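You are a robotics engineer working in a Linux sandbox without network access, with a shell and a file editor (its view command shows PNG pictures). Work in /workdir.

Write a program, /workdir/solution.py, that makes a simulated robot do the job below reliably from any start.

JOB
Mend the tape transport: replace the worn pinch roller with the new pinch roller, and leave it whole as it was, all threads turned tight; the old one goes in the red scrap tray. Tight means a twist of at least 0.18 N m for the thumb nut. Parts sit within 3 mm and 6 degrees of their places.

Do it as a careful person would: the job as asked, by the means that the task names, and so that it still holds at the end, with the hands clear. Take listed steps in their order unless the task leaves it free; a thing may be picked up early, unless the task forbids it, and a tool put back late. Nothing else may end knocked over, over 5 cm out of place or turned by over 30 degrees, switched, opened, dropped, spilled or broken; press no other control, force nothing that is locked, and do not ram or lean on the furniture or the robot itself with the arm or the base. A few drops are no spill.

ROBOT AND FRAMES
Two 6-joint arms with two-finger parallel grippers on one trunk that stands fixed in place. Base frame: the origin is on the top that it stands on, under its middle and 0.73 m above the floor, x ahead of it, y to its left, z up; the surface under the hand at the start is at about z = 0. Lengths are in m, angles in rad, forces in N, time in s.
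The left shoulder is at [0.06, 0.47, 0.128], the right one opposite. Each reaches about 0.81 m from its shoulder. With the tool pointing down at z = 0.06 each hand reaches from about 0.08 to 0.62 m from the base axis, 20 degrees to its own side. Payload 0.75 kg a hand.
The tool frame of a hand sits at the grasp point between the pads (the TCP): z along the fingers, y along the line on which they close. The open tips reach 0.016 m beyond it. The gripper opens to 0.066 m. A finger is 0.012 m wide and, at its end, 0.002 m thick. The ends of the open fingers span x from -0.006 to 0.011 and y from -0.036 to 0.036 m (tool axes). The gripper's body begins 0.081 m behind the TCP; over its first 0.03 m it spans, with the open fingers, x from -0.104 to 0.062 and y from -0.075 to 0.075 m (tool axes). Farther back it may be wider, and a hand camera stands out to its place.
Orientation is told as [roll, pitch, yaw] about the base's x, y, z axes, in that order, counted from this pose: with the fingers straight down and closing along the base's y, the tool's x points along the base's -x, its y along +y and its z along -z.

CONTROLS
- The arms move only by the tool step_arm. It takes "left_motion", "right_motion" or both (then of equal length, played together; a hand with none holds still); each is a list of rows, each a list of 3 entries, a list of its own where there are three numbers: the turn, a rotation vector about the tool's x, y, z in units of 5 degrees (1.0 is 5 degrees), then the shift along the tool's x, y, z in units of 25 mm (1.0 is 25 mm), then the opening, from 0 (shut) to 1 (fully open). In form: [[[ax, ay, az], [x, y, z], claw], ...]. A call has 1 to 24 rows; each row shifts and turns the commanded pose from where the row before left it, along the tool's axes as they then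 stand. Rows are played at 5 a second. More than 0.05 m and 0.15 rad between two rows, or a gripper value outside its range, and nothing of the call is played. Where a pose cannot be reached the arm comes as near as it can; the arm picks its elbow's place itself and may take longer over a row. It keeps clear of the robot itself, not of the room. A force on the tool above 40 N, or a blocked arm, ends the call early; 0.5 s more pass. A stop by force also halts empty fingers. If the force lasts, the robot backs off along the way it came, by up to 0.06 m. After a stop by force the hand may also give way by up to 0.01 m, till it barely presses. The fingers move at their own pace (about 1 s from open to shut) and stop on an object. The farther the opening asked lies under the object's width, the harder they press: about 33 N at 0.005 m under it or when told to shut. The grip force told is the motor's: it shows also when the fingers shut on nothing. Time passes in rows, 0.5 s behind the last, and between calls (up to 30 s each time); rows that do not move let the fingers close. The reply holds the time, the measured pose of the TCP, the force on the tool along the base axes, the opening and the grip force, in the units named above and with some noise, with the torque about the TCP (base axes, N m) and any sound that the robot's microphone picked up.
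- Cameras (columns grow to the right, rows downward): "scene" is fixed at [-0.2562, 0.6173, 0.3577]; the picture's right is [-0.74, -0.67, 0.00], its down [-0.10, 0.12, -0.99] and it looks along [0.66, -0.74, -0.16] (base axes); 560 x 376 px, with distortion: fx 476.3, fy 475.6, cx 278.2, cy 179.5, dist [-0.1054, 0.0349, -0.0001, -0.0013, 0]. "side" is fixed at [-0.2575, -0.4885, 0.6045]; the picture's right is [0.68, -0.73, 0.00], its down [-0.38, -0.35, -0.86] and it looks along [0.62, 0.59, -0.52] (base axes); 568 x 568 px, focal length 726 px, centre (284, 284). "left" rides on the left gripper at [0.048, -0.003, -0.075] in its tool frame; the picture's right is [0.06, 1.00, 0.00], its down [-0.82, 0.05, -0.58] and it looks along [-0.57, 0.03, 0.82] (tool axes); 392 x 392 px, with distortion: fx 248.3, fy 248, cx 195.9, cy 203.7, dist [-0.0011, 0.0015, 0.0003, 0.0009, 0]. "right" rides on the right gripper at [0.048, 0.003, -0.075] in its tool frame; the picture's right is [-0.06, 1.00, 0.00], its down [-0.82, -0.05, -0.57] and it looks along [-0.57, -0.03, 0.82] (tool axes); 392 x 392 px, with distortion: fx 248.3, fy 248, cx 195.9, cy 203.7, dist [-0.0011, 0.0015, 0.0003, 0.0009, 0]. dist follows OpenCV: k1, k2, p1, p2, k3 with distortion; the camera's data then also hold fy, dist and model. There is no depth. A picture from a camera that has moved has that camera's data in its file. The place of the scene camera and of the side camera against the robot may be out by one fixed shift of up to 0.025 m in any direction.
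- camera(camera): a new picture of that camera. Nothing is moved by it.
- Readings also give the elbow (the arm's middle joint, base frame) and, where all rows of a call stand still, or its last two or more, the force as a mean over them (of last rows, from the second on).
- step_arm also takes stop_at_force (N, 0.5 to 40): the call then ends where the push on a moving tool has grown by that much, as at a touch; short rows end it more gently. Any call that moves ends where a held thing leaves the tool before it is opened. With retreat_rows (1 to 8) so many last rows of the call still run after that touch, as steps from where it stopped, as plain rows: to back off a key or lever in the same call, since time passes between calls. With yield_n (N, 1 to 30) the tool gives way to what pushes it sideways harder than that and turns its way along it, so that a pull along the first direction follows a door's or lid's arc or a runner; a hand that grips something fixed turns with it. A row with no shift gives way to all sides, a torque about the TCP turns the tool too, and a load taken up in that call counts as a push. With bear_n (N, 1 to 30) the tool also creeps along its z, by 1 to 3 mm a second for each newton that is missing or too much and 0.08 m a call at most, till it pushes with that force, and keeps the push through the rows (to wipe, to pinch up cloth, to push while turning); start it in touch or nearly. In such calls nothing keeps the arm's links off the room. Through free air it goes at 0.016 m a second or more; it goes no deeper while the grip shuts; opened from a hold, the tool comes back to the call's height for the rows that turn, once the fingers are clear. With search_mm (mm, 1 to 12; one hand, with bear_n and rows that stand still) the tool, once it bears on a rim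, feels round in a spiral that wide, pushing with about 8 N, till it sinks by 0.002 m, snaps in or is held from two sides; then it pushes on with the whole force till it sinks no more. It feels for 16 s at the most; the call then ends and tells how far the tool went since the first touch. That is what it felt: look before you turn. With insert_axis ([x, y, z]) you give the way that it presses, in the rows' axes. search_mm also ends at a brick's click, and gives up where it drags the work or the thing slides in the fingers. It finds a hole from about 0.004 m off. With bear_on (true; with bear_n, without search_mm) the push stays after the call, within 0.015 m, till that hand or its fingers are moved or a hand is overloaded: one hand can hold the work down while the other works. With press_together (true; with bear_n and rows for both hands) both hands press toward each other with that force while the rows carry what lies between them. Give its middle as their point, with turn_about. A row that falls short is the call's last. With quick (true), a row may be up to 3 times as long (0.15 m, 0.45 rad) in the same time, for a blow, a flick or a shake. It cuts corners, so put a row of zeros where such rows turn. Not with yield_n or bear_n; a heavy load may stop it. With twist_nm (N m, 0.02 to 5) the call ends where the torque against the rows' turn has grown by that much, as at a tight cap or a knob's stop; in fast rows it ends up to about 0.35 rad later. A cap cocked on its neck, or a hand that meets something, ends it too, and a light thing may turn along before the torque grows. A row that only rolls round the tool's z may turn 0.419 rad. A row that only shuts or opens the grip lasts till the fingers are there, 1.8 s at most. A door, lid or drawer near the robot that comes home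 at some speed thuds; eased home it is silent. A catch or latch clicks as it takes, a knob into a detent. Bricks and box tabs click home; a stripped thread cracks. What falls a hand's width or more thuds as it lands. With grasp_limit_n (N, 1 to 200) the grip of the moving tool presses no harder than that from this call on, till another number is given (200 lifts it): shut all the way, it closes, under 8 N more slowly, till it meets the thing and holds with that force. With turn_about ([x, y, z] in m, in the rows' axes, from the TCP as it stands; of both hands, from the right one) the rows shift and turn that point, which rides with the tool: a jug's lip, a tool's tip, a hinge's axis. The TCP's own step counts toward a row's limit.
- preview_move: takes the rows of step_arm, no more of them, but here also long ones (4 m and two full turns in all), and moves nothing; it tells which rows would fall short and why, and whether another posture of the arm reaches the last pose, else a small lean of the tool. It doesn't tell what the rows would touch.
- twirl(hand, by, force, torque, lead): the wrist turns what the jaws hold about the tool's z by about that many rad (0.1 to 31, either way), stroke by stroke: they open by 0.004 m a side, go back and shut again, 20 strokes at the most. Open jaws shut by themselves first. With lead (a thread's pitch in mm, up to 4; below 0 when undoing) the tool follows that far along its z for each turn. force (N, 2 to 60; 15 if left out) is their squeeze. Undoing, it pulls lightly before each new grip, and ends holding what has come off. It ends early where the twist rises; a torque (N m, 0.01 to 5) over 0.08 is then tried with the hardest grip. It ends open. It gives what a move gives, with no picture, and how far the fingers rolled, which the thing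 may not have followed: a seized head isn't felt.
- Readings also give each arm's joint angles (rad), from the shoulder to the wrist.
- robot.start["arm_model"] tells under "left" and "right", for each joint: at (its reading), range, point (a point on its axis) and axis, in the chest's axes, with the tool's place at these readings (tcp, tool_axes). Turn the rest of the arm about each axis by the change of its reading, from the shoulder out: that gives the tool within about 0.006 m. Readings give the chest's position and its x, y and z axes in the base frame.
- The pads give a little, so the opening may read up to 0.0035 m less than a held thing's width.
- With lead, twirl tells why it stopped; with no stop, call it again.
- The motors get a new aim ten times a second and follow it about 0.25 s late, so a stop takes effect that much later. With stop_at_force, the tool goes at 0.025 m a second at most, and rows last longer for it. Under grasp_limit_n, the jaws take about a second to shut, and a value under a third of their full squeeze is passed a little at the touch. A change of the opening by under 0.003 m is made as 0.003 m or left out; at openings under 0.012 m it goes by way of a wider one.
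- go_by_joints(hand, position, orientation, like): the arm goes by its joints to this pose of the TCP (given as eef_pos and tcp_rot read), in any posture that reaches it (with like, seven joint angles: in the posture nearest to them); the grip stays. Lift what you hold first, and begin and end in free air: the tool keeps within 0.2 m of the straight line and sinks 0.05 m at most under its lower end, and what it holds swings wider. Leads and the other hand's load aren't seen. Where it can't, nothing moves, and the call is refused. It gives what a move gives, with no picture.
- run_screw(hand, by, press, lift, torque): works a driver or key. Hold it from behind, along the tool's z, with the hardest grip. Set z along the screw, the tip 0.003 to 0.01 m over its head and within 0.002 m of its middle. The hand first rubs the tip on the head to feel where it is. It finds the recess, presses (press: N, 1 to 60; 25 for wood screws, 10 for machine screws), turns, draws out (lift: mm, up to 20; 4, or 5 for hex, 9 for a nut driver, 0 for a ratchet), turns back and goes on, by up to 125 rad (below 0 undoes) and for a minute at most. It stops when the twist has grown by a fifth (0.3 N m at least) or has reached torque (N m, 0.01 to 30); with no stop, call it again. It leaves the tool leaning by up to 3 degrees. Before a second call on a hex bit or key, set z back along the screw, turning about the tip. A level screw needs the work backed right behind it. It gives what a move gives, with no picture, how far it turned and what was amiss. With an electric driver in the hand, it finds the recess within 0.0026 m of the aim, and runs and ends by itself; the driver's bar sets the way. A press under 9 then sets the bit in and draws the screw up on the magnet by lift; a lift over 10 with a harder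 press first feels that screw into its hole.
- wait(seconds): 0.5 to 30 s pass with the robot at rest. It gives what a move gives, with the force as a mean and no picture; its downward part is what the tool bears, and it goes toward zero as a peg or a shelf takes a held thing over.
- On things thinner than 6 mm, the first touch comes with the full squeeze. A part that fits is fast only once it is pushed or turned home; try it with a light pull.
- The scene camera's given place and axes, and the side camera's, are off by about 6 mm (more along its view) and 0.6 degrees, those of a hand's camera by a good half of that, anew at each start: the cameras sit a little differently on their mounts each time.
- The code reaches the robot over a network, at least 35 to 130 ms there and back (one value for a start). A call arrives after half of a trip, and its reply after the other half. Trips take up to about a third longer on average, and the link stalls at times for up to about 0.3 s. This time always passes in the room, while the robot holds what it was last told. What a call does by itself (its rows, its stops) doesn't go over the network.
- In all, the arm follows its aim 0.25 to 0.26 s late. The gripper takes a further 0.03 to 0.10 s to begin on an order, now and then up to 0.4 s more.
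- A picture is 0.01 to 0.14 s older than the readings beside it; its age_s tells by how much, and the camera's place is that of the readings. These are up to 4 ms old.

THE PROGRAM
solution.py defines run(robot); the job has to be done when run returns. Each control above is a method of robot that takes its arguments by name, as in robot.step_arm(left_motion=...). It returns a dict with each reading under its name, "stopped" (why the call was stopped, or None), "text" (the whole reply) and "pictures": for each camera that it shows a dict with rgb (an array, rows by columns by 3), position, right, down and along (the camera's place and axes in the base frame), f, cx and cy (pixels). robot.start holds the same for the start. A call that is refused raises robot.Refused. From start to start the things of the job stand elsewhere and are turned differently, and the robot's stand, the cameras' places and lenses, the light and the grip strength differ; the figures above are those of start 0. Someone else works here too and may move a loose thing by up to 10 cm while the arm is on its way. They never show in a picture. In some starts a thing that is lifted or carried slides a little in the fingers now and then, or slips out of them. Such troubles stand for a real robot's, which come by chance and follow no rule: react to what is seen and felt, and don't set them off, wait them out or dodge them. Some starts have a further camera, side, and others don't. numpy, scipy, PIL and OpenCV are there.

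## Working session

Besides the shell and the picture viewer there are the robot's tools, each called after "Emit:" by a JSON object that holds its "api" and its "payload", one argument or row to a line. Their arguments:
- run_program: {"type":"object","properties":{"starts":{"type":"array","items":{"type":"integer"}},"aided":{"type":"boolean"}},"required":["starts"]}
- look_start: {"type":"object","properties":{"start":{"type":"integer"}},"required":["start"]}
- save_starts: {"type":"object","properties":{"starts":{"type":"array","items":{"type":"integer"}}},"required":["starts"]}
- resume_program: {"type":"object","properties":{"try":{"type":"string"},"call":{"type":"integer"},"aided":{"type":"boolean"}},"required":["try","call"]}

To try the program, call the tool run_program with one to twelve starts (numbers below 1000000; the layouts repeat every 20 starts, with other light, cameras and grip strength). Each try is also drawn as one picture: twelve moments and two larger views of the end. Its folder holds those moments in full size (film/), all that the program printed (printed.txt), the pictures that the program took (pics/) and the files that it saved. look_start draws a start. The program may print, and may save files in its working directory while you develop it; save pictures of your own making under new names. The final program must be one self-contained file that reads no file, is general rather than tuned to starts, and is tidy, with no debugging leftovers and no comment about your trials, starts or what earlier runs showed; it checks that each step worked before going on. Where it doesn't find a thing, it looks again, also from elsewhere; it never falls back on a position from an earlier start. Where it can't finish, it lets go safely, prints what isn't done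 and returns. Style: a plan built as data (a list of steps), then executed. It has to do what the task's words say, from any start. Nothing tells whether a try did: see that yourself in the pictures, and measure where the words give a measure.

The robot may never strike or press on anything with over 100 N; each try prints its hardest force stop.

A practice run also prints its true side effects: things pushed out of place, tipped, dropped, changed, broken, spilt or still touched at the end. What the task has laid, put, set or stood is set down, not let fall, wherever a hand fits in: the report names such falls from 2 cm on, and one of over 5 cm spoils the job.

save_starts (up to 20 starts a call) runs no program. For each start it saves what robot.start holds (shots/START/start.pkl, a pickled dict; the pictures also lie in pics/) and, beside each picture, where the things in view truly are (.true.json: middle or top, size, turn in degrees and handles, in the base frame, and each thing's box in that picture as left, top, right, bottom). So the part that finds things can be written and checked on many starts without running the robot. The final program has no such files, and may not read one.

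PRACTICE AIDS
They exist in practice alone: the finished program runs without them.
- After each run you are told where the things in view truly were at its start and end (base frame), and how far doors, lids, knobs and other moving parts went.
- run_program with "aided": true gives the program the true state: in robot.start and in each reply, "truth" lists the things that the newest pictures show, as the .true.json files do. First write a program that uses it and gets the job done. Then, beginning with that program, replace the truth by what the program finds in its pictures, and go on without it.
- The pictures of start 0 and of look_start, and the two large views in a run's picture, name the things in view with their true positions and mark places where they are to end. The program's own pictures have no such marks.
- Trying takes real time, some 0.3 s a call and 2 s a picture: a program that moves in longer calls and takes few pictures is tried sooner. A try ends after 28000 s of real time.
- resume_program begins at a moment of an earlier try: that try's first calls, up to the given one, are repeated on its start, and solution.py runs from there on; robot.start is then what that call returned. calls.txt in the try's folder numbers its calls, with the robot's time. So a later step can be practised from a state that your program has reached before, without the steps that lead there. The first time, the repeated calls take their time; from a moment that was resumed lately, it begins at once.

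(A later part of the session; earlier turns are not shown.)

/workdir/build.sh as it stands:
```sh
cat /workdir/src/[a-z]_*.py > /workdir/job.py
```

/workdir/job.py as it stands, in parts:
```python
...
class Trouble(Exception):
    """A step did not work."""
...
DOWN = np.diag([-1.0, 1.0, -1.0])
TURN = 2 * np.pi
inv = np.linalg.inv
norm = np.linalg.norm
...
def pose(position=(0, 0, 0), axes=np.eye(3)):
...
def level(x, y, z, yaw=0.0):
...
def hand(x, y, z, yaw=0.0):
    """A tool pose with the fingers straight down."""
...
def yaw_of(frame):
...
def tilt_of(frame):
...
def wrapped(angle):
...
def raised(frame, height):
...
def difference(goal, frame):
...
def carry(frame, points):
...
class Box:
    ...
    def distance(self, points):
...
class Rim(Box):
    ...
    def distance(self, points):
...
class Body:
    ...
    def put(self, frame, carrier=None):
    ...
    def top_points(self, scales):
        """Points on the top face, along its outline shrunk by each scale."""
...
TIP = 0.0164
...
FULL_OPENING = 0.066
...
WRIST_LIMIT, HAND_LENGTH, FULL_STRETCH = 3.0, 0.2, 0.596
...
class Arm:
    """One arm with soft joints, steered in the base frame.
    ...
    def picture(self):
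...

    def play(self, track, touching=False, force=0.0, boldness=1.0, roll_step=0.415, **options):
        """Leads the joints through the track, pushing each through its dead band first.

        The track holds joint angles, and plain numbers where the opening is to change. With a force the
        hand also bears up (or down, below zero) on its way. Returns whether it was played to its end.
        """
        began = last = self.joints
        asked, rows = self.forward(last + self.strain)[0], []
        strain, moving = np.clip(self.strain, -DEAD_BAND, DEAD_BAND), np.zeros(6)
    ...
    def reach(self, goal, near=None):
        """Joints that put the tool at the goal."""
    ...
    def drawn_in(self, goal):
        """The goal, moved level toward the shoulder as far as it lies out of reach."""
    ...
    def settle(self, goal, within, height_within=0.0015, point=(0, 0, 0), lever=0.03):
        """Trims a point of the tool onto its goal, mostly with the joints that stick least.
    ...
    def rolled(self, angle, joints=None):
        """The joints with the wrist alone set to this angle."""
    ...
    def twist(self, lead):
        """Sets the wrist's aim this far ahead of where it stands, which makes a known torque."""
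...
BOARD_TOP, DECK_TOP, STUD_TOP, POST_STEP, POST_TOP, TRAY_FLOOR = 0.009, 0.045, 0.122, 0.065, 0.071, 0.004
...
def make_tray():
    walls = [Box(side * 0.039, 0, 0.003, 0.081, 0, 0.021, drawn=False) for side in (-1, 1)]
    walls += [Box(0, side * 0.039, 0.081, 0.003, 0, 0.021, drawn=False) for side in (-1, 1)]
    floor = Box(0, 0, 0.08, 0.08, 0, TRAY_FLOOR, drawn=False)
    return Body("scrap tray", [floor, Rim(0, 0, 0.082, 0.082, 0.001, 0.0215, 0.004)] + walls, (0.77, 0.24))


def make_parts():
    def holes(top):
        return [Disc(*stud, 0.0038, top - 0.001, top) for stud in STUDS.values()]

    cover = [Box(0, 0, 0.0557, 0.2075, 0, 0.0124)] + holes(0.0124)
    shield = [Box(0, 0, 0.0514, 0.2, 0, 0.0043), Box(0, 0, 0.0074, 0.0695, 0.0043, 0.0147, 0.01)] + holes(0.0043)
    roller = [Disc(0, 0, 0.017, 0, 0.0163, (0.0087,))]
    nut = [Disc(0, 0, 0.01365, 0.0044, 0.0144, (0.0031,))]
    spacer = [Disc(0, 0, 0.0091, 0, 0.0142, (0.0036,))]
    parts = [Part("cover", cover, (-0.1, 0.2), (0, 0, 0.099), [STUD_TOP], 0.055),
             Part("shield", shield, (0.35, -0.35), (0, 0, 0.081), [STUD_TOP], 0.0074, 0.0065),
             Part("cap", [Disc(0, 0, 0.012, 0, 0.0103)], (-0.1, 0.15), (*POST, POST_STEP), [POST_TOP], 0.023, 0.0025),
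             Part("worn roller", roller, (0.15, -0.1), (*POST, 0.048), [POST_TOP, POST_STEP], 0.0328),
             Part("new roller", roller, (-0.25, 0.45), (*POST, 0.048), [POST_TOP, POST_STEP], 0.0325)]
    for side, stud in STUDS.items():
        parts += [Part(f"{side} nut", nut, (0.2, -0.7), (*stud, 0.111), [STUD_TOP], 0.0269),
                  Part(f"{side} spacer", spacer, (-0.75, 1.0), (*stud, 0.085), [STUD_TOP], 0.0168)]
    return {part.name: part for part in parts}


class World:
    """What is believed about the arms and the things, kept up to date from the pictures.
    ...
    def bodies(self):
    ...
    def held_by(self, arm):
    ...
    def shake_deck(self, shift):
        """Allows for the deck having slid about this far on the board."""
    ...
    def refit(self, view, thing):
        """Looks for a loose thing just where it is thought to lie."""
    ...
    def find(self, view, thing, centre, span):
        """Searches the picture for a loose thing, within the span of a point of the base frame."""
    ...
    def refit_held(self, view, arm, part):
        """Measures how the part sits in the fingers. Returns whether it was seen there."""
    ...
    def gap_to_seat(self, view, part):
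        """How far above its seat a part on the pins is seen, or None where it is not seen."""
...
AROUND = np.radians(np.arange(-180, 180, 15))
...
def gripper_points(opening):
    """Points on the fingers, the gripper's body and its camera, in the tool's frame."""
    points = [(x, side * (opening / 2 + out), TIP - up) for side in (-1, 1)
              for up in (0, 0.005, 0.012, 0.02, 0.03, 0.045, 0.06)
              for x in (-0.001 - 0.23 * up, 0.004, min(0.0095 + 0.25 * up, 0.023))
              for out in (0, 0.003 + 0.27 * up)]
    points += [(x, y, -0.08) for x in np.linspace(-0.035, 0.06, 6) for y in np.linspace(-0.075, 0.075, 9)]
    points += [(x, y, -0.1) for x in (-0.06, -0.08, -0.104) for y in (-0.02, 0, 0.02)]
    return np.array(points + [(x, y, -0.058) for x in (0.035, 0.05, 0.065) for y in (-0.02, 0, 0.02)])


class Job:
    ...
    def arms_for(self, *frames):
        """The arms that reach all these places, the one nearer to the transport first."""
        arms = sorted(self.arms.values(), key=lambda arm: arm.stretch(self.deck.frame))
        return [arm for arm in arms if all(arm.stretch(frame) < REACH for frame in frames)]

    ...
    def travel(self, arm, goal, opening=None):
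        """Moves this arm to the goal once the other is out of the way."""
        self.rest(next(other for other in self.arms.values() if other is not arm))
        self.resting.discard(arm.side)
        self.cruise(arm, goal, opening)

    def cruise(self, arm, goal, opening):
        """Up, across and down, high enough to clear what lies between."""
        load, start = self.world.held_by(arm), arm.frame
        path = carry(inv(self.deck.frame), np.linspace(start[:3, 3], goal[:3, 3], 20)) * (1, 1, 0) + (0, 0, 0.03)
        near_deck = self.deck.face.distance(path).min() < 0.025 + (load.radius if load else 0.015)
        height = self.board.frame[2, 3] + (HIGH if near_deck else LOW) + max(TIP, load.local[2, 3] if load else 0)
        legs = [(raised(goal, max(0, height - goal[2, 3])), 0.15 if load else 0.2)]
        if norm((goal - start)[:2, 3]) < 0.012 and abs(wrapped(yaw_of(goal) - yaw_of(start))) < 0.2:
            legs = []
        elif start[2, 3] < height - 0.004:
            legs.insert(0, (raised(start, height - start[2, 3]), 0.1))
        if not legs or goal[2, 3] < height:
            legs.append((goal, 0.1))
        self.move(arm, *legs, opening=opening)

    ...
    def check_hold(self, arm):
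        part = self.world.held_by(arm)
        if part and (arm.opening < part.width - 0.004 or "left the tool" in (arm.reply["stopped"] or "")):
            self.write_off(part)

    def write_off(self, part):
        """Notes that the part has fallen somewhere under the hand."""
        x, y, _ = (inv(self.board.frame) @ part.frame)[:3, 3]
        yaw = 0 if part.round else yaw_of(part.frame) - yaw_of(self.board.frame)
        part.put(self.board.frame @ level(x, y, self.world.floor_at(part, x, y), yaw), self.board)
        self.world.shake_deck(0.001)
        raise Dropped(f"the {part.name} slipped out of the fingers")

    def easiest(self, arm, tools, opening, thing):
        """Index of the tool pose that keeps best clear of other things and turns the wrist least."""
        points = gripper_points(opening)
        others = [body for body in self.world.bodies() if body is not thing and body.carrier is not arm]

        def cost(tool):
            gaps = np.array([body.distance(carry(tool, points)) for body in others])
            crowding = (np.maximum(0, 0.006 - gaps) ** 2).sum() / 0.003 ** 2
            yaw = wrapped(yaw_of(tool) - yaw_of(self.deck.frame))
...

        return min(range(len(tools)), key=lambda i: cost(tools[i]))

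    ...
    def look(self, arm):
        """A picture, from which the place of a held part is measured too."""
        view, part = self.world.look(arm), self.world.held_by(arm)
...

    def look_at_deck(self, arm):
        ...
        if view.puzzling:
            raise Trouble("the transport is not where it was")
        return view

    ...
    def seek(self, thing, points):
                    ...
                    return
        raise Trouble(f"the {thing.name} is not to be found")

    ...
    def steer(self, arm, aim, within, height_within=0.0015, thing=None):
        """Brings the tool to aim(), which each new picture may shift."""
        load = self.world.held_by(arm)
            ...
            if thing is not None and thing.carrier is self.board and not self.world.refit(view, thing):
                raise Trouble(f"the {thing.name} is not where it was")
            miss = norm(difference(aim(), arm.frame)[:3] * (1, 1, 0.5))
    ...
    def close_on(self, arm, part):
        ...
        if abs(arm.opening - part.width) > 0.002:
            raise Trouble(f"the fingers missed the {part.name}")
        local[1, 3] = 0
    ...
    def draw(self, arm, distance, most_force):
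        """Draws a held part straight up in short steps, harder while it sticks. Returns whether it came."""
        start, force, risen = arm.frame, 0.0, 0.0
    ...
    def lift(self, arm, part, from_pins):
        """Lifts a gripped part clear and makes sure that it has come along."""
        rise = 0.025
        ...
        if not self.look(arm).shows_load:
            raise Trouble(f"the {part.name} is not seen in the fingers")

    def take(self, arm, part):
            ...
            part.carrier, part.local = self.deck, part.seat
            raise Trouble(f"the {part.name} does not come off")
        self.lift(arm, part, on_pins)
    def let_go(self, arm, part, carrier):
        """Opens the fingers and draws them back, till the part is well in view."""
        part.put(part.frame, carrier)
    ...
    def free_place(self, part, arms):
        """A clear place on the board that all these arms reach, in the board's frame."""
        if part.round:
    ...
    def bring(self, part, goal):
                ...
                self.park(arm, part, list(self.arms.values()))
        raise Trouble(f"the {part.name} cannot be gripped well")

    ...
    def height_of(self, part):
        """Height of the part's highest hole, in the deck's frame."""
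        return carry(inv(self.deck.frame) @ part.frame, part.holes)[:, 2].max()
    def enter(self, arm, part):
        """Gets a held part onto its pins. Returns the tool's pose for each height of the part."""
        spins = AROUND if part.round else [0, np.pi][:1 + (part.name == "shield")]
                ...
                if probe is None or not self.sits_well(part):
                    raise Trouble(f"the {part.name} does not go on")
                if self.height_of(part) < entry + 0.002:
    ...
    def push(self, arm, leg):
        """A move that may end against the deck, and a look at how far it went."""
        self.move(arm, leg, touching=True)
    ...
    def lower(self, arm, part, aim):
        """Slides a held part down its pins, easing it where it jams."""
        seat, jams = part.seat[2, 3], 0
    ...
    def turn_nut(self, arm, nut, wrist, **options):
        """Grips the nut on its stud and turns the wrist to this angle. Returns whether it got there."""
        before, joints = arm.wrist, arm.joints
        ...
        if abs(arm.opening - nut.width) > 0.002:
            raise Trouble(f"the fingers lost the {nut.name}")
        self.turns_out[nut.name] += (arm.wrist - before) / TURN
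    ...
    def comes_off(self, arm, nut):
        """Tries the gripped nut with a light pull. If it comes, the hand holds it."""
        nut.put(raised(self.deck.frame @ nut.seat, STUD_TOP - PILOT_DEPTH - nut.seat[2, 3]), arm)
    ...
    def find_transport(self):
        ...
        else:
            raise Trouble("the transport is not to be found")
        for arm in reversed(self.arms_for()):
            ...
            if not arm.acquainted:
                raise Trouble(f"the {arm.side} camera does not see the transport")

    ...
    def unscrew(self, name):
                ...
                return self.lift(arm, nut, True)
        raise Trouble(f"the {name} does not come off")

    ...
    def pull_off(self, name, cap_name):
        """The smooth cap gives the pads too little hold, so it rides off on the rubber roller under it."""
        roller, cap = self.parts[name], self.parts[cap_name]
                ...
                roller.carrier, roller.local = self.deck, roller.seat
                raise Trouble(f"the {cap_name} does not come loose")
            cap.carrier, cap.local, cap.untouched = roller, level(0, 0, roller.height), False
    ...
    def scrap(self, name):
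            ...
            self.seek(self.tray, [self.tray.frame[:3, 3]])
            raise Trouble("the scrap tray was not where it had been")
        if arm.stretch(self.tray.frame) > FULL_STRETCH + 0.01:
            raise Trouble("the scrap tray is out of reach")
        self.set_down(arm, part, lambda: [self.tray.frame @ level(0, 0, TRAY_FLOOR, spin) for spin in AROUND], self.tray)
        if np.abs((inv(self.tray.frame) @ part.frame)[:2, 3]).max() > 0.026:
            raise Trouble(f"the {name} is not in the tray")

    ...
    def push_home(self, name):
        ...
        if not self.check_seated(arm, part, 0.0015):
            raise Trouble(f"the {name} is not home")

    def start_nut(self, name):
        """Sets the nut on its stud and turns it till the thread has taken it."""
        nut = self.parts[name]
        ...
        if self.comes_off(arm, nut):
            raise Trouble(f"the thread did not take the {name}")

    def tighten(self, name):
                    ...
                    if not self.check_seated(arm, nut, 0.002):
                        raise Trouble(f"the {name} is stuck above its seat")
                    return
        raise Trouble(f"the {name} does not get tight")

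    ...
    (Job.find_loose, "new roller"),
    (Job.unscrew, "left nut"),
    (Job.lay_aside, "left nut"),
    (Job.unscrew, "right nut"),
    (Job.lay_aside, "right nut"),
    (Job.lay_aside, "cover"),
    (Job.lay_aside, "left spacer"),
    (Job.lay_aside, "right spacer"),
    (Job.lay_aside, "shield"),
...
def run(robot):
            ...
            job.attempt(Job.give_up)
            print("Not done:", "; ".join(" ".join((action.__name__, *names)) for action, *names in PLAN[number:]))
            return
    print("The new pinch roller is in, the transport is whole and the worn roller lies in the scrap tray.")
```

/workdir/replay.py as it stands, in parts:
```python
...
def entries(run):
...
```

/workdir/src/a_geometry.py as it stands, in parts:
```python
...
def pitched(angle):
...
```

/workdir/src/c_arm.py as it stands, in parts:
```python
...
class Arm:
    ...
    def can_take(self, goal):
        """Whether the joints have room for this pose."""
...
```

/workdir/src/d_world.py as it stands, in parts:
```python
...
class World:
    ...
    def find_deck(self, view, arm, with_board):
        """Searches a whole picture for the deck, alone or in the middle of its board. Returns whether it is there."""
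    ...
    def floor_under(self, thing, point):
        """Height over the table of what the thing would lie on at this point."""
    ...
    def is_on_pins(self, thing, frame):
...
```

```bash
cd /workdir; cat > src/e_job.py <<'E'
# ---------------------------------------------------------------- the job

REACH = 0.585
HIGH, LOW = 0.155, 0.050
STROKE = 2.9
THREAD_TURNS, PITCH = 6.15, 0.001
BINDS, HOLDS, TIGHT = 0.11, 0.22, 0.27
FAVOURED_YAWS = (0.0, 1.2, -1.2, 2.4, -2.4, 0.0)
LOOKOUTS = [(0, 0.17), (-1.3, 0.2), (1.3, 0.2), (0, 0.27), (-2.2, 0.24), (2.2, 0.24)]
PROBES = [(0, 0)] * 2 + [(r * np.cos(a), r * np.sin(a)) for r in (0.0012, 0.0024) for a in TURN * np.arange(5) * 0.4]


def gripper_points(opening):
    """Points on the fingers, the gripper's body and its camera, in the tool's frame."""
    points = [(x, side * (opening / 2 + out), TIP - up) for side in (-1, 1)
              for up in (0, 0.005, 0.012, 0.02, 0.03, 0.045, 0.06)
              for x in (-0.001 - 0.23 * up, 0.004, min(0.0095 + 0.25 * up, 0.023))
              for out in (0, 0.003 + 0.27 * up)]
    points += [(x, y, -0.08) for x in np.linspace(-0.035, 0.06, 6) for y in np.linspace(-0.075, 0.075, 9)]
    points += [(x, y, -0.105) for x in (-0.06, -0.08, -0.104) for y in (-0.02, 0, 0.02)]
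    return np.array(points + [(x, y, -0.058) for x in (0.035, 0.05, 0.065) for y in (-0.02, 0, 0.02)])


def grasps_on(part, lead):
    """Tool poses, in the part's frame, that take it as it lies, `lead` along the pads from the wrist's axis.

    A part that has toppled is taken with the tool leaning, so that leaning the other way turns it up.
    """
    up = part.frame[2, :3]
    if not part.round:
        yaws = np.array([-1, 1]) * np.pi / 2
    else:
        yaws = AROUND if tilt_of(part.frame) < 0.15 else np.arctan2(up[1], up[0]) + np.array([0, np.pi])
    if up[2] > 0.7 or not part.round:
        return [hand(0, 0, part.tips + TIP, yaw) @ pose((-lead, 0, 0)) for yaw in yaws]
    grasps = [hand(*part.centre, yaw) @ pitched(lean)
              @ pose((0.003 * np.sin(2 * lean) - 0.0043, 0, 0.002 + 0.003 * np.sin(lean) ** 8 - TIP))
              for yaw in yaws for lean in np.radians([-135, -90, -45, 45, 90, 135, 180])]
    return [grasp for grasp in grasps if (part.frame @ grasp)[2, 2] < -0.62]


def sits_well(part, allowance=0.0):
    """Whether a held part is straight and deep enough in the fingers to be put on."""
    x, _, z = part.local[:3, 3]
    return (part.local[2, 2] < -np.cos(0.09 + 20 * allowance) and abs(x - 0.003) < 0.0055 + allowance
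            and abs(z - TIP - part.tips - 0.0005) < 0.0037 + allowance)


class Job:
    def __init__(self, robot):
        self.failures = (Trouble, robot.Refused, np.linalg.LinAlgError)
        self.sounds = []
        self.arms = {side: Arm(robot, side, self.sounds) for side in ("left", "right")}
        self.world = World(self.arms)
        self.board, self.deck, self.tray = self.world.board, self.world.deck, self.world.tray
        self.parts = self.world.parts
        self.idle_torques = {side: [0.09] * 3 for side in self.arms}
        self.resting, self.favoured_yaw = set(), 0.0

    # which arm, and how it gets there

    def arms_for(self, *frames):
        """The arms that reach all these places, the one nearer to the transport first."""
        arms = sorted(self.arms.values(), key=lambda arm: arm.stretch(self.deck.frame))
        return [arm for arm in arms if all(arm.stretch(frame) < REACH for frame in frames)]

    def arm_for(self, frame, *further):
        """The arm for this place, if possible one that reaches the further places too."""
        nearest = min(self.arms.values(), key=lambda arm: arm.stretch(frame))
        return (self.arms_for(frame, *further) + self.arms_for(frame) + [nearest])[0]

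    def holder_of(self, part):
        return part.carrier if part.carrier in self.arms.values() else None

    def rest(self, arm):
        if arm.side not in self.resting:
            self.cruise(arm, hand(0.27, 0.7 * arm.pivots[0, 1], 0.24), FULL_OPENING)
            self.resting.add(arm.side)

    def travel(self, arm, goal, opening=None):
        """Moves this arm to the goal once the other is out of the way."""
        self.rest(next(other for other in self.arms.values() if other is not arm))
        self.resting.discard(arm.side)
        self.cruise(arm, goal, opening)

    def cruise(self, arm, goal, opening):
        """Up, across and down, high enough to clear what lies between."""
        load, start = self.world.held_by(arm), arm.frame
        path = carry(inv(self.deck.frame), np.linspace(start[:3, 3], goal[:3, 3], 20)) * (1, 1, 0) + (0, 0, 0.03)
        room = 0.025 + (load.radius if load else 0.015) + 0.2 * max(tilt_of(start), tilt_of(goal))
        height = HIGH if self.deck.face.distance(path).min() < room else LOW
        height += self.board.frame[2, 3] + max(TIP, load.local[2, 3] if load else 0)
        legs = [(raised(goal, max(0, height - goal[2, 3])), 0.15 if load else 0.2)]
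        if norm((goal - start)[:2, 3]) < 0.012 and norm(difference(goal, start)[3:]) < 0.2:
            legs = []
        elif start[2, 3] < height - 0.004:
            legs.insert(0, (raised(start, height - start[2, 3]), 0.1))
        if not legs or goal[2, 3] < height:
            legs.append((goal, 0.1))
        self.move(arm, *legs, opening=None if load else opening)

    def move(self, arm, *legs, **options):
        """Leads the tool along the legs. Only a move that is meant to touch may end at a force."""
        arm.move(*legs, **options)
        self.check_hold(arm)
        if arm.hindrance and not (options.get("touching") and "force" in arm.hindrance):
            raise Trouble(f"the {arm.side} arm was hindered: {arm.hindrance}")

    def check_hold(self, arm):
        part = self.world.held_by(arm)
        if part and (arm.opening < part.width - 0.004 or "left the tool" in arm.hindrance):
            self.write_off(part)
            raise Trouble(f"the {part.name} slipped out of the fingers")

    def write_off(self, part):
        """Notes that the part, with what rides on it, has fallen somewhere below."""
        for lost in [rider for rider in self.parts.values() if rider.carrier is part] + [part]:
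            place = lost.frame[:3, 3]
            height = self.board.frame[2, 3] + self.world.floor_under(lost, place)
            if self.world.is_on_pins(lost, lost.frame):
                height = (self.deck.frame @ lost.seat)[2, 3]
            lost.put(level(*place[:2], height, 0 if lost.round else yaw_of(lost.frame)), self.board)
            lost.astray, lost.untouched = True, False
        self.world.shake_deck(0.001)

    def easiest(self, arm, tools, opening, thing, costs=0.0):
        """Index of the tool pose that keeps best clear of other things and turns the wrist least."""
        points = gripper_points(opening)
        others = [body for body in self.world.bodies(thing) + self.world.fixtures if body.carrier not in (arm, thing)]

        def cost(tool):
            gaps = np.array([body.distance(carry(tool, points)) for body in others])
            crowding = (np.maximum(0, 0.006 - gaps) ** 2).sum() / 0.003 ** 2
            yaw = wrapped(yaw_of(tool) - yaw_of(self.deck.frame) - self.favoured_yaw)
            return crowding + 0.3 * abs(yaw) + 1000 * (not arm.can_take(tool))

        return int(np.argmin(np.array([cost(tool) for tool in tools]) + costs))

    # looking

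    def look(self, arm):
        """A picture, from which the place of a held part is measured too."""
        view, part = self.world.look(arm), self.world.held_by(arm)
        if part:
            view.shows_load = self.world.refit_held(view, arm, part)
            self.check_hold(arm)
        return view

    def look_at_deck(self, arm):
        view = self.look(arm)
        if view.puzzling:
            raise Trouble("the transport is not where it was")
        return view

    def look_around(self, arm, point, first=0):
        """Views of the surroundings of a point, from one side after another."""
        for yaw, height in np.roll(LOOKOUTS, -first, 0):
            yaw += self.favoured_yaw
            ahead = -0.01 if self.world.held_by(arm) else 0.2 * height
            place = point[:2] - ahead * np.array([np.cos(yaw), np.sin(yaw)])
            tool = arm.drawn_in(hand(*np.clip(place, (0.2, -1), (0.42, 1)), height, yaw))
            if arm.can_take(tool):
                self.travel(arm, tool, FULL_OPENING)
                yield self.look(arm)

    def look_closely(self, arm, thing, swing=0.0):
        """A view of a thing from just above it, turned by about this much from the favoured side."""
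        yaws = AROUND if thing.round else yaw_of(thing.frame) + np.array([-1, 1]) * np.pi / 2
        place = carry(thing.frame, thing.centre) + (0, 0, 0.053 + TIP)
        tools = [hand(*place, yaw) for yaw in yaws]
        costs = np.abs(wrapped(yaws - yaw_of(arm.frame) - swing)) * bool(swing)
        self.travel(arm, tools[self.easiest(arm, tools, FULL_OPENING, thing, costs)], FULL_OPENING)
        return self.look(arm)

    def seek(self, thing, first=0):
        """Searches for a loose thing: where it was last, then all about the board."""
        ahead = 0.07 if thing is self.tray else -0.13
        points = [carry(self.board.frame, (x, y, 0)) for x in (ahead, -ahead) for y in (-0.24, 0.24)]
        for point in [thing.frame[:3, 3]] * (thing.carrier is not None) + points:
            for view in self.look_around(self.arm_for(pose(point)), point, first):
                if self.world.find(view, thing, point, 0.22):
                    return
        raise Trouble(f"the {thing.name} is not to be found")

    def spot(self, part, *further):
        """Makes sure, from close by, where a loose part lies."""
        for again in range(5):
            believed = part.frame[:3, 3]
            view = self.look_closely(self.arm_for(part.frame, *further), part)
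            if not part.astray and self.world.refit(view, part):
                return
            part.astray = True
            if not (self.world.find(view, part, believed, 0.14) or again and self.world.refit(view, part)):
                self.seek(part, again)
            elif norm(part.frame[:3, 3] - believed) < 0.025:
                part.astray = False
                return
        raise Trouble(f"the {part.name} is not seen clearly")

    def inspect(self, arm, part, within):
        """Whether a part on the pins is seen this near to its seat, from here or from two other sides."""
        gaps = []
        for swing in (0, 2.0, 2.0):
            view = self.look_closely(arm, part, swing) if swing else self.look(arm)
            gap = self.world.gap_to_seat(view, part)
            if gap is not None:
                if gap < within:
                    return True
                gaps.append(gap)
        if gaps:
            part.local = raised(part.seat, np.median(gaps))
        else:
            self.write_off(part)
        return False

    def steer(self, arm, aim, within, height_within=0.0015, thing=None):
        """Brings the tool to aim(), which each new picture may shift."""
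        load = self.world.held_by(arm)
        point, lever = (load.local[:3, 3], 0.015 if load.round else 0.082) if load else (np.zeros(3), 0.03)
        for _ in range(4):
            view = self.look_at_deck(arm)
            if thing is not None and thing.carrier is self.board and not self.world.refit(view, thing):
                raise Trouble(f"the {thing.name} is not where it was")
            miss = norm(difference(aim(), arm.frame)[:3] * (1, 1, 0.5))
            if miss > 0.005:
                self.move(arm, (aim(), 0.04))
            arm.settle(aim(), within, height_within, point, lever)
            self.check_hold(arm)
            if miss < 6 * within:
                return

    # taking and leaving

    def surround(self, arm, part, lead=0.003):
        """Puts the open fingers round a part."""
        grasps, opening = grasps_on(part, lead), min(FULL_OPENING, part.width + 0.014)
        costs = [15 * np.arccos(np.clip(-grasp[2, 2], -1, 1))
                 + 10 * (not part.round and not arm.can_take(self.deck.frame @ part.seat @ grasp)) for grasp in grasps]
        grasp = grasps[self.easiest(arm, [part.frame @ grasp for grasp in grasps], opening, part, costs)]
        clear = 0.009 + (part.height - part.tips if part.frame[2, 2] > 0.7 else part.radius)
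        self.travel(arm, raised(part.frame @ grasp, clear), opening)
        self.steer(arm, lambda: raised(part.frame @ grasp, clear), 0.001, 0.004, part)
        self.move(arm, (part.frame @ grasp, 0.04))
        self.steer(arm, lambda: part.frame @ grasp, 0.0007, 0.0012)

    def close_on(self, arm, part):
        """Shuts the fingers on the part, which they centre between them."""
        local = inv(arm.frame) @ part.frame
        arm.play([0.0], touching=True)
        if abs(arm.opening - part.width) > 0.002:
            raise Trouble(f"the fingers missed the {part.name}")
        local[1, 3] -= carry(local, part.centre)[1]
        part.carrier, part.local, part.untouched = arm, local, False

    def draw(self, arm, distance, most_force):
        """Draws a held part straight up in short steps, harder while it sticks. Returns whether it came."""
        start, force, risen = arm.frame, 0.0, 0.0
        while risen < distance and force <= most_force:
            arm.play([arm.reach(raised(start, risen + 0.004))] * 2, touching=True, force=force)
            self.check_hold(arm)
            before, risen = risen, arm.frame[2, 3] - start[2, 3]
            force += 2.5 * (risen - before < 0.0015)
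        arm.play([arm.joints], touching=True)
        self.world.shake_deck(0.001)
        return risen >= distance

    def lift(self, arm, part, from_pins):
        """Lifts a gripped part clear and makes sure that it has come along."""
        rise = 0.025
        if from_pins:
            rise = part.entries[0] + 0.012 - (inv(self.deck.frame) @ part.frame)[2, 3]
        self.move(arm, (raised(arm.frame, max(rise, 0.005)), 0.03))
        if not self.look(arm).shows_load:
            raise Trouble(f"the {part.name} is not seen in the fingers")

    def take(self, arm, part):
        on_pins = part.carrier is self.deck
        self.surround(arm, part)
        self.close_on(arm, part)
        if on_pins and not self.draw(arm, 0.005, 12):
            part.carrier, part.local = self.deck, part.seat
            raise Trouble(f"the {part.name} does not come off")
        self.lift(arm, part, on_pins)

    def let_go(self, arm, part, carrier):
        """Opens the fingers and draws them back, till the part is well in view."""
        part.put(part.frame, carrier)
        arm.play([arm.joints, min(FULL_OPENING, part.width + 0.012)], touching=True)
        start = arm.frame
        self.move(arm, (raised(start, 0.016), 0.05), (raised(start, 0.04), 0.1))

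    def set_down(self, arm, part, place, watch=None):
        """Sets the held part down on a floor at place(), as nearly upright as the tool can lean."""
        lean = np.arctan2(part.local[0, 2], -part.local[2, 2])
        quarters = int(np.sign(lean) * np.ceil((abs(lean) - 1.0) / (np.pi / 2)))
        pitch = (lean - quarters * np.pi / 2) * (abs(lean) > 0.3)
        across = 0 if part.round else yaw_of(pose(axes=DOWN) @ part.local)

        def aim(spin, height):
            tool = hand(0, 0, height, yaw_of(place()) + spin - across) @ pitched(pitch)
            shift = carry(place() @ part.lying(quarters), part.centre) - tool[:3, :3] @ carry(part.local, part.centre)
            return pose(shift) @ tool

        spins = AROUND if part.round else (0, np.pi)
        spin = spins[self.easiest(arm, [aim(spin, 0) for spin in spins], min(FULL_OPENING, part.width + 0.012), part)]
        hover = 0.03 if watch else 0.014
        self.travel(arm, aim(spin, hover))
        self.steer(arm, lambda: aim(spin, hover), 0.002, 0.004, watch)
        self.move(arm, (aim(spin, 0.005), 0.04), (aim(spin, -0.001), 0.02), touching=True)
        lying = place() @ part.lying(-quarters, spin)
        lying[:2, 3] += (carry(part.frame, part.centre) - carry(lying, part.centre))[:2]
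        self.let_go(arm, part, self.board)
        part.put(lying, self.board)
        if pitch or not self.world.refit(self.look(arm), part):
            part.astray = True
            self.spot(part)

    def free_place(self, part, arms):
        """A clear place on the board that all these arms reach, in the board's frame."""
        if part.round:
            places = [level(x, y, BOARD_TOP) for x in (-0.128, 0.12) for y in np.linspace(-0.3, 0.3, 61)]
        else:
            places = [level(0.015, side * y, BOARD_TOP, np.pi / 2) for side in (-1, 1) for y in (0.285, 0.19)]
        others = [body for body in self.world.bodies(part)[1:] if body.carrier is not part]

        def cost(place):
            frame = self.board.frame @ place
            points = carry(frame, part.top_points((0.5, 1)) * (1, 1, 0.5))
            gaps = [body.distance(points).min() for body in others]
            crowding = sum(max(0, (0.03 if body.round else 0.018) - gap) for body, gap in zip(others, gaps))
            stretch = max(arm.stretch(frame) for arm in arms)
            shared = len(self.arms_for(frame)) > len(arms)
            awkward = 100 * (stretch > REACH) + 5 * (stretch < 0.25) + abs(stretch - 0.31)
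            return 1000 * crowding + awkward + 0.5 * shared + 2 * (place[0, 3] > 0.1)

        return min(places, key=cost)

    def park(self, arm, part, *other_arms):
        """Sets a held part down on the board, within reach of the other arms too."""
        place = self.free_place(part, {arm, *other_arms})
        self.set_down(arm, part, lambda: self.board.frame @ place)

    def fetch(self, part, *further):
        """Gets the part into a hand, which it returns."""
        if not self.holder_of(part):
            if part.carrier is self.board:
                self.spot(part, *further)
            self.take(self.arm_for(part.frame, *further), part)
        return self.holder_of(part)

    def bring(self, part, goal):
        """Gets the part well into a hand that reaches the goal, by way of the board where need be."""
        for _ in range(6):
            arm = self.fetch(part, goal)
            if arm is not self.arm_for(goal) and arm not in self.arms_for(goal):
                self.park(arm, part, *self.arms.values())
            elif sits_well(part):
                return arm
            else:
                self.park(arm, part)
        raise Trouble(f"the {part.name} cannot be gripped well")

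    # putting on

    def height_of(self, part):
        """Height of the part's highest hole, in the deck's frame."""
        return carry(inv(self.deck.frame) @ part.frame, part.holes)[:, 2].max()

    def enter(self, arm, part):
        """Gets a held part onto its pins. Returns the tool's pose for each height of the part."""
        spins = AROUND if part.round else [0]
        tools = [self.deck.frame @ part.seat @ level(0, 0, 0, spin) @ inv(part.local) for spin in spins]
        spin = spins[self.easiest(arm, tools, min(FULL_OPENING, part.width + 0.012), part)]

        def aim(height, probe=(0, 0)):
            return self.deck.frame @ level(*(part.seat[:2, 3] + probe), height, spin) @ inv(part.local)

        self.travel(arm, aim(part.entries[0] + 0.018))
        self.look_at_deck(arm)
        for entry in part.entries:
            probes = iter(PROBES)
            while self.height_of(part) > entry - 0.003:
                probe = next(probes, None)
                if probe is None or not sits_well(part, 0.0025):
                    raise Trouble(f"the {part.name} does not go on")
                if self.height_of(part) < entry + 0.002:
                    self.move(arm, (aim(entry + 0.007, probe), 0.03))
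                self.move(arm, (aim(entry + 0.003, probe), 0.02), touching=True)
                self.steer(arm, lambda: aim(entry + 0.003, probe), 0.0005)
                self.push(arm, (aim(entry - 0.008, probe), 0.012))
        return aim

    def push(self, arm, leg):
        """A move that may end against the deck, and a look at how far it went."""
        self.move(arm, leg, touching=True)
        self.world.shake_deck(0.0005)
        self.look_at_deck(arm)

    def lower(self, arm, part, aim):
        """Slides a held part down its pins, easing it where it jams."""
        seat, jams = part.seat[2, 3], 0
        while self.height_of(part) > seat + 0.003 and jams < 3:
            before = self.height_of(part)
            self.push(arm, (aim(max(before - 0.016, seat - 0.003)), 0.025))
            if self.height_of(part) > max(before - 0.006, seat + 0.003):
                jams += 1
                self.move(arm, (aim(self.height_of(part) + 0.002), 0.02), touching=True)

    def has_snapped(self):
        return any("snap" in sound for sound in self.sounds)

    def press(self, arm, part):
        """Presses on a part with the shut fingers, harder and harder till it snaps home."""
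        tools = [self.deck.frame @ part.seat @ hand(0, 0, part.height + TIP, yaw) @ pose((-0.004, 0, 0))
                 for yaw in AROUND]
        local = inv(self.deck.frame) @ tools[self.easiest(arm, tools, 0, part)]
        self.travel(arm, raised(self.deck.frame @ local, 0.025), 0)
        self.steer(arm, lambda: raised(self.deck.frame @ local, 0.014), 0.0007, 0.003)
        goal = self.deck.frame @ local
        self.move(arm, (raised(goal, 0.003), 0.012), touching=True)
        for force in range(9, 40, 5):
            joints = arm.reach(raised(goal, arm.frame[2, 3] - goal[2, 3] - 0.002))
            if not arm.play([joints] * 3, touching=True, force=-force) or self.has_snapped():
                break
        self.world.shake_deck(0.001)
        self.move(arm, (raised(arm.frame, 0.04), 0.06), opening=0.04)

    # nuts

    def reach_nut(self, nut):
        """Returns the arm for a nut on its stud, with its fingers round it."""
        arm = self.arm_for(nut.frame)
        if norm((inv(arm.frame) @ nut.frame)[:3, 3] - (0, 0, TIP + nut.tips)) > 0.012:
            self.surround(arm, nut, lead=0)
        return arm

    def wind_back(self, arm, nut, wrist, follow=0.6, lead=0.0):
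        """Opens, turns the wrist back and centres the fingers on the nut, which they follow up its stud."""
        height = nut.tips + TIP + follow * PITCH * np.clip(nut.turns_out, 0, THREAD_TURNS)

        def aim(lead):
            x, y, z = (self.deck.frame @ nut.seat)[:3, 3]
            return hand(x, y, z + height, yaw_of(arm.frame)) @ pose((-lead, 0, 0))

        joints = arm.rolled(arm.wrist, arm.reach(aim(0)))
        if not arm.play([arm.joints, nut.width + 0.01, joints, arm.rolled(wrist, joints)]):
            raise Trouble(f"the {arm.side} arm was hindered: {arm.hindrance}")
        self.world.shake_deck(0.0004)
        self.steer(arm, lambda: aim(lead), 0.0009, 0.002)

    def turn_nut(self, arm, nut, wrist, **options):
        """Grips the nut on its stud and turns the wrist to this angle. Returns whether it got there."""
        before, joints = arm.wrist, arm.joints
        arm.play([nut.width - 0.007, joints, arm.rolled(wrist, joints)], touching=True, **options)
        self.count_turns(arm, nut, before)
        return not arm.hindrance

    def twist_nut(self, arm, nut, angle):
        """Turns the gripped nut a little tighter. Returns the torque beyond what the wrist shows when idle."""
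        before = arm.wrist
        arm.twist(angle)
        self.count_turns(arm, nut, before)
        return arm.torque - np.mean(self.idle_torques[arm.side])

    @staticmethod
    def count_turns(arm, nut, wrist_before):
        nut.turns_out += (arm.wrist - wrist_before) / TURN
        if abs(arm.opening - nut.width) > 0.004:
            raise Trouble(f"the fingers lost the {nut.name}")

    def comes_off(self, arm, nut):
        """Tries the gripped nut with a light pull. If it comes, the hand holds it."""
        nut.put(raised(self.deck.frame @ nut.seat, PITCH * THREAD_TURNS), arm)
        if self.draw(arm, 0.005, 3):
            nut.turns_out = THREAD_TURNS
            return True
        nut.carrier, nut.local = self.deck, nut.seat
        return False

    def run_down(self, arm, nut):
        """Turns the nut down its stud till it binds, feeling its way over the last part."""
        while nut.turns_out > -3:
            self.wind_back(arm, nut, STROKE)
            free = np.clip(TURN * (nut.turns_out - 0.35), 0, 2 * STROKE)
            if not self.turn_nut(arm, nut, STROKE - free, twist_nm=0.25):
                return
            if free > STROKE and arm.torque < 0.3:
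                self.idle_torques[arm.side].append(arm.torque)
            for angle in [0.0] + [0.12] * int((arm.wrist + STROKE) / 0.12):
                if self.twist_nut(arm, nut, angle) > BINDS and self.twist_nut(arm, nut, 0.0) > BINDS:
                    return
        raise Trouble(f"the {nut.name} turns without getting tight")

    def firm_up(self, arm, nut):
        """Takes the nut deeper between the pads and twists it step by step. Returns whether it got tight."""
        self.wind_back(arm, nut, np.clip(arm.wrist, 1 - STROKE, STROKE), lead=0.003)
        self.turn_nut(arm, nut, arm.wrist)
        torques = [0.0] * 6
        for _ in range(18):
            torques.append(self.twist_nut(arm, nut, 0.025 if max(torques[-2:]) < TIGHT else 0.008))
            if np.mean(torques[-3:]) > TIGHT or np.mean(torques[-6:]) > HOLDS:
                return True
        return False

    # steps

    def find_transport(self):
        views = [(arm, None) for arm in self.arms.values()]
        views += [(arm, hand(0.24, share * arm.pivots[0, 1], 0.27))
                  for share in (0.3, 0.6) for arm in self.arms.values()]
        for arm, tool in views:
            if tool is not None:
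                self.travel(arm, tool, FULL_OPENING)
            if self.world.find_deck(arm.picture(), arm, with_board=True):
                break
        else:
            raise Trouble("the transport is not to be found")
        for arm in reversed(self.arms_for()):
            toward = np.sign(arm.pivots[0, 1] - self.deck.frame[1, 3])
            for tool in (hand(-0.1, toward * 0.2, 0.23), hand(-0.04, toward * 0.16, 0.19, -toward * 1.3)):
                self.travel(arm, self.deck.frame @ tool, FULL_OPENING)
                self.look(arm)
            if not arm.acquainted:
                raise Trouble(f"the {arm.side} camera does not see the transport")

    def find_loose(self, name):
        self.seek(self.parts.get(name, self.tray))

    def unscrew(self, name):
        nut = self.parts[name]
        if nut.carrier is not self.deck:
            return
        arm, limit = self.reach_nut(nut), nut.turns_out + THREAD_TURNS + 3
        nut.untouched = False
        while nut.turns_out < limit:
            last = nut.turns_out + 2 * STROKE / TURN > THREAD_TURNS + 0.3
            self.wind_back(arm, nut, -STROKE, follow=1.0 if last else 0.6)
            self.turn_nut(arm, nut, STROKE)
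            if last and self.comes_off(arm, nut):
                return self.lift(arm, nut, True)
        raise Trouble(f"the {name} does not come off")

    def lay_aside(self, name):
        part = self.parts[name]
        while part.carrier is not self.board or self.world.floor_under(part, part.frame[:3, 3]) > BOARD_TOP + 0.002:
            self.park(self.fetch(part), part)

    def pull_off(self, name, cap_name):
        """The smooth cap gives the pads too little hold, so it rides off on the rubber roller under it."""
        roller, cap = self.parts[name], self.parts[cap_name]
        if roller.carrier is self.deck:
            arm = self.arm_for(roller.frame)
            self.surround(arm, roller, lead=0.004)
            self.close_on(arm, roller)
            if cap.carrier is self.deck:
                cap.carrier, cap.local, cap.untouched = roller, level(0, 0, roller.height), False
            if not self.draw(arm, 0.010, 30):
                roller.carrier, roller.local = self.deck, roller.seat
                raise Trouble(f"the {cap_name} does not come loose")
            self.lift(arm, roller, True)
        if self.holder_of(roller):
            self.park(roller.carrier, roller, self.arm_for(self.tray.frame))
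        if cap.carrier is roller:
            cap.put(cap.frame, self.board)
            self.spot(cap)
        self.lay_aside(cap_name)
        self.lay_aside(name)
        self.sounds.clear()

    def is_seated(self, part):
        return part.carrier is self.deck and part.local[2, 3] < part.seat[2, 3] + 0.003

    def put_on(self, name):
        part = self.parts[name]
        if self.is_seated(part):
            return
        arm = self.bring(part, self.deck.frame @ part.seat)
        self.lower(arm, part, self.enter(arm, part))
        self.let_go(arm, part, self.deck)
        if not self.inspect(arm, part, 0.003):
            raise Trouble(f"the {name} is not in its place")

    def push_home(self, name):
        self.put_on(name)
        part = self.parts[name]
        arm = self.arm_for(part.frame)
        for _ in range(3):
            if not self.has_snapped():
                self.press(arm, part)
        if not self.inspect(arm, part, 0.003 if self.has_snapped() else 0.0005):
            raise Trouble(f"the {name} is not home")

    def is_in_tray(self, part):
        return part.carrier is self.board and np.abs(carry(inv(self.tray.frame) @ part.frame, part.centre)).max() < 0.03

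    def scrap(self, name):
        part = self.parts[name]
        if self.is_in_tray(part):
            return
        arm = self.bring(part, self.tray.frame)
        view = next(self.look_around(arm, self.tray.frame[:3, 3]))
        if not (self.world.refit(view, self.tray) or self.world.find(view, self.tray, self.tray.frame[:3, 3], 0.2)):
            self.park(arm, part)
            self.seek(self.tray)
            raise Trouble("the scrap tray was not where it had been")
        if arm.stretch(self.tray.frame) > FULL_STRETCH + 0.01:
            raise Trouble("the scrap tray is out of reach")
        self.set_down(arm, part, lambda: self.tray.frame @ level(0, 0, TRAY_FLOOR), self.tray)
        if not self.is_in_tray(part):
            raise Trouble(f"the {name} is not in the tray")

    def start_nut(self, name):
        """Sets the nut on its stud and turns it till the thread has taken it."""
        nut = self.parts[name]
        if nut.carrier is not self.deck:
            self.enter(self.bring(nut, self.deck.frame @ nut.seat), nut)
            nut.carrier, nut.local, nut.turns_out = self.deck, nut.seat, THREAD_TURNS
        arm = self.reach_nut(nut)
        while nut.turns_out > THREAD_TURNS - 1.5:
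            self.wind_back(arm, nut, STROKE, follow=0.5)
            self.turn_nut(arm, nut, -STROKE, force=-6)
        if self.comes_off(arm, nut):
            raise Trouble(f"the thread did not take the {name}")

    def tighten(self, name):
        nut = self.parts[name]
        if nut.carrier is not self.deck:
            self.start_nut(name)
        arm = self.reach_nut(nut)
        for _ in range(4):
            self.run_down(arm, nut)
            if self.firm_up(arm, nut):
                self.let_go(arm, nut, self.deck)
                if not self.inspect(arm, nut, 0.002):
                    raise Trouble(f"the {name} is stuck above its seat")
                return
        raise Trouble(f"the {name} does not get tight")

    def clear_hands(self):
        for arm in self.arms.values():
            self.rest(arm)

    # running

    def recover(self, names):
        """Frees the hands from where a step broke off, keeping what they hold, and looks how things stand."""
        for arm in self.arms.values():
            if arm.side in self.resting:
                continue
            if not self.world.held_by(arm):
                arm.play([arm.joints, min(FULL_OPENING, arm.opening + 0.012)], touching=True)
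            self.move(arm, (raised(arm.frame, max(0.01, 0.18 - arm.frame[2, 3])), 0.05))
            self.world.shake_deck(0.002)
            if self.look(arm).puzzling:
                views = self.look_around(arm, self.deck.frame[:3, 3])
                if not any(not view.puzzling or self.world.find_deck(view, arm, with_board=False) for view in views):
                    raise Trouble("the transport is not to be found")
        for part in [self.parts[name] for name in names if name in self.parts]:
            if part.carrier is self.deck and not part.untouched:
                self.inspect(self.arm_for(part.frame), part, 0.002)
            if part.astray:
                self.spot(part)

    def attempt(self, step, *names):
        """Does one step, trying again from another side after trouble. Returns whether it got done."""
        for again, self.favoured_yaw in enumerate(FAVOURED_YAWS):
            try:
                if again:
                    self.recover(names)
                step(self, *names)
                return True
            except self.failures as trouble:
                print(f"{' '.join((step.__name__, *names))}: {trouble}")
        return False

    def give_up(self):
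        for arm in self.arms.values():
            part = self.world.held_by(arm)
            if part:
                self.park(arm, part)
        self.clear_hands()


PLAN = [
    (Job.find_transport,),
    (Job.find_loose, "scrap tray"),
    (Job.find_loose, "new roller"),
    (Job.unscrew, "left nut"),
    (Job.lay_aside, "left nut"),
    (Job.unscrew, "right nut"),
    (Job.lay_aside, "right nut"),
    (Job.lay_aside, "cover"),
    (Job.lay_aside, "left spacer"),
    (Job.lay_aside, "right spacer"),
    (Job.lay_aside, "shield"),
    (Job.pull_off, "worn roller", "cap"),
    (Job.put_on, "new roller"),
    (Job.put_on, "cap"),
    (Job.push_home, "cap"),
    (Job.scrap, "worn roller"),
    (Job.put_on, "shield"),
    (Job.put_on, "right spacer"),
    (Job.put_on, "left spacer"),
    (Job.put_on, "cover"),
    (Job.start_nut, "right nut"),
    (Job.tighten, "right nut"),
    (Job.start_nut, "left nut"),
    (Job.tighten, "left nut"),
    (Job.clear_hands,),
]


def run(robot):
    job = Job(robot)
    for number, step in enumerate(PLAN):
        if not job.attempt(*step):
            job.attempt(Job.give_up)
            print("Not done:", "; ".join(" ".join((action.__name__, *names)) for action, *names in PLAN[number:]))
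            return
    print("The new pinch roller is in, the transport is whole and the worn roller lies in the scrap tray.")
E
sh build.sh; python3 -c "import job"; awk 'length>120' job.py; python3 -m pyflakes job.py 2>&1 | head
```

```text
            slope = np.hstack([np.c_[pull, np.cross(points - frame[:3, 3], pull)] * ((owners == i)[:, None] if i else -1)
python3.13: No module named pyflakes
```

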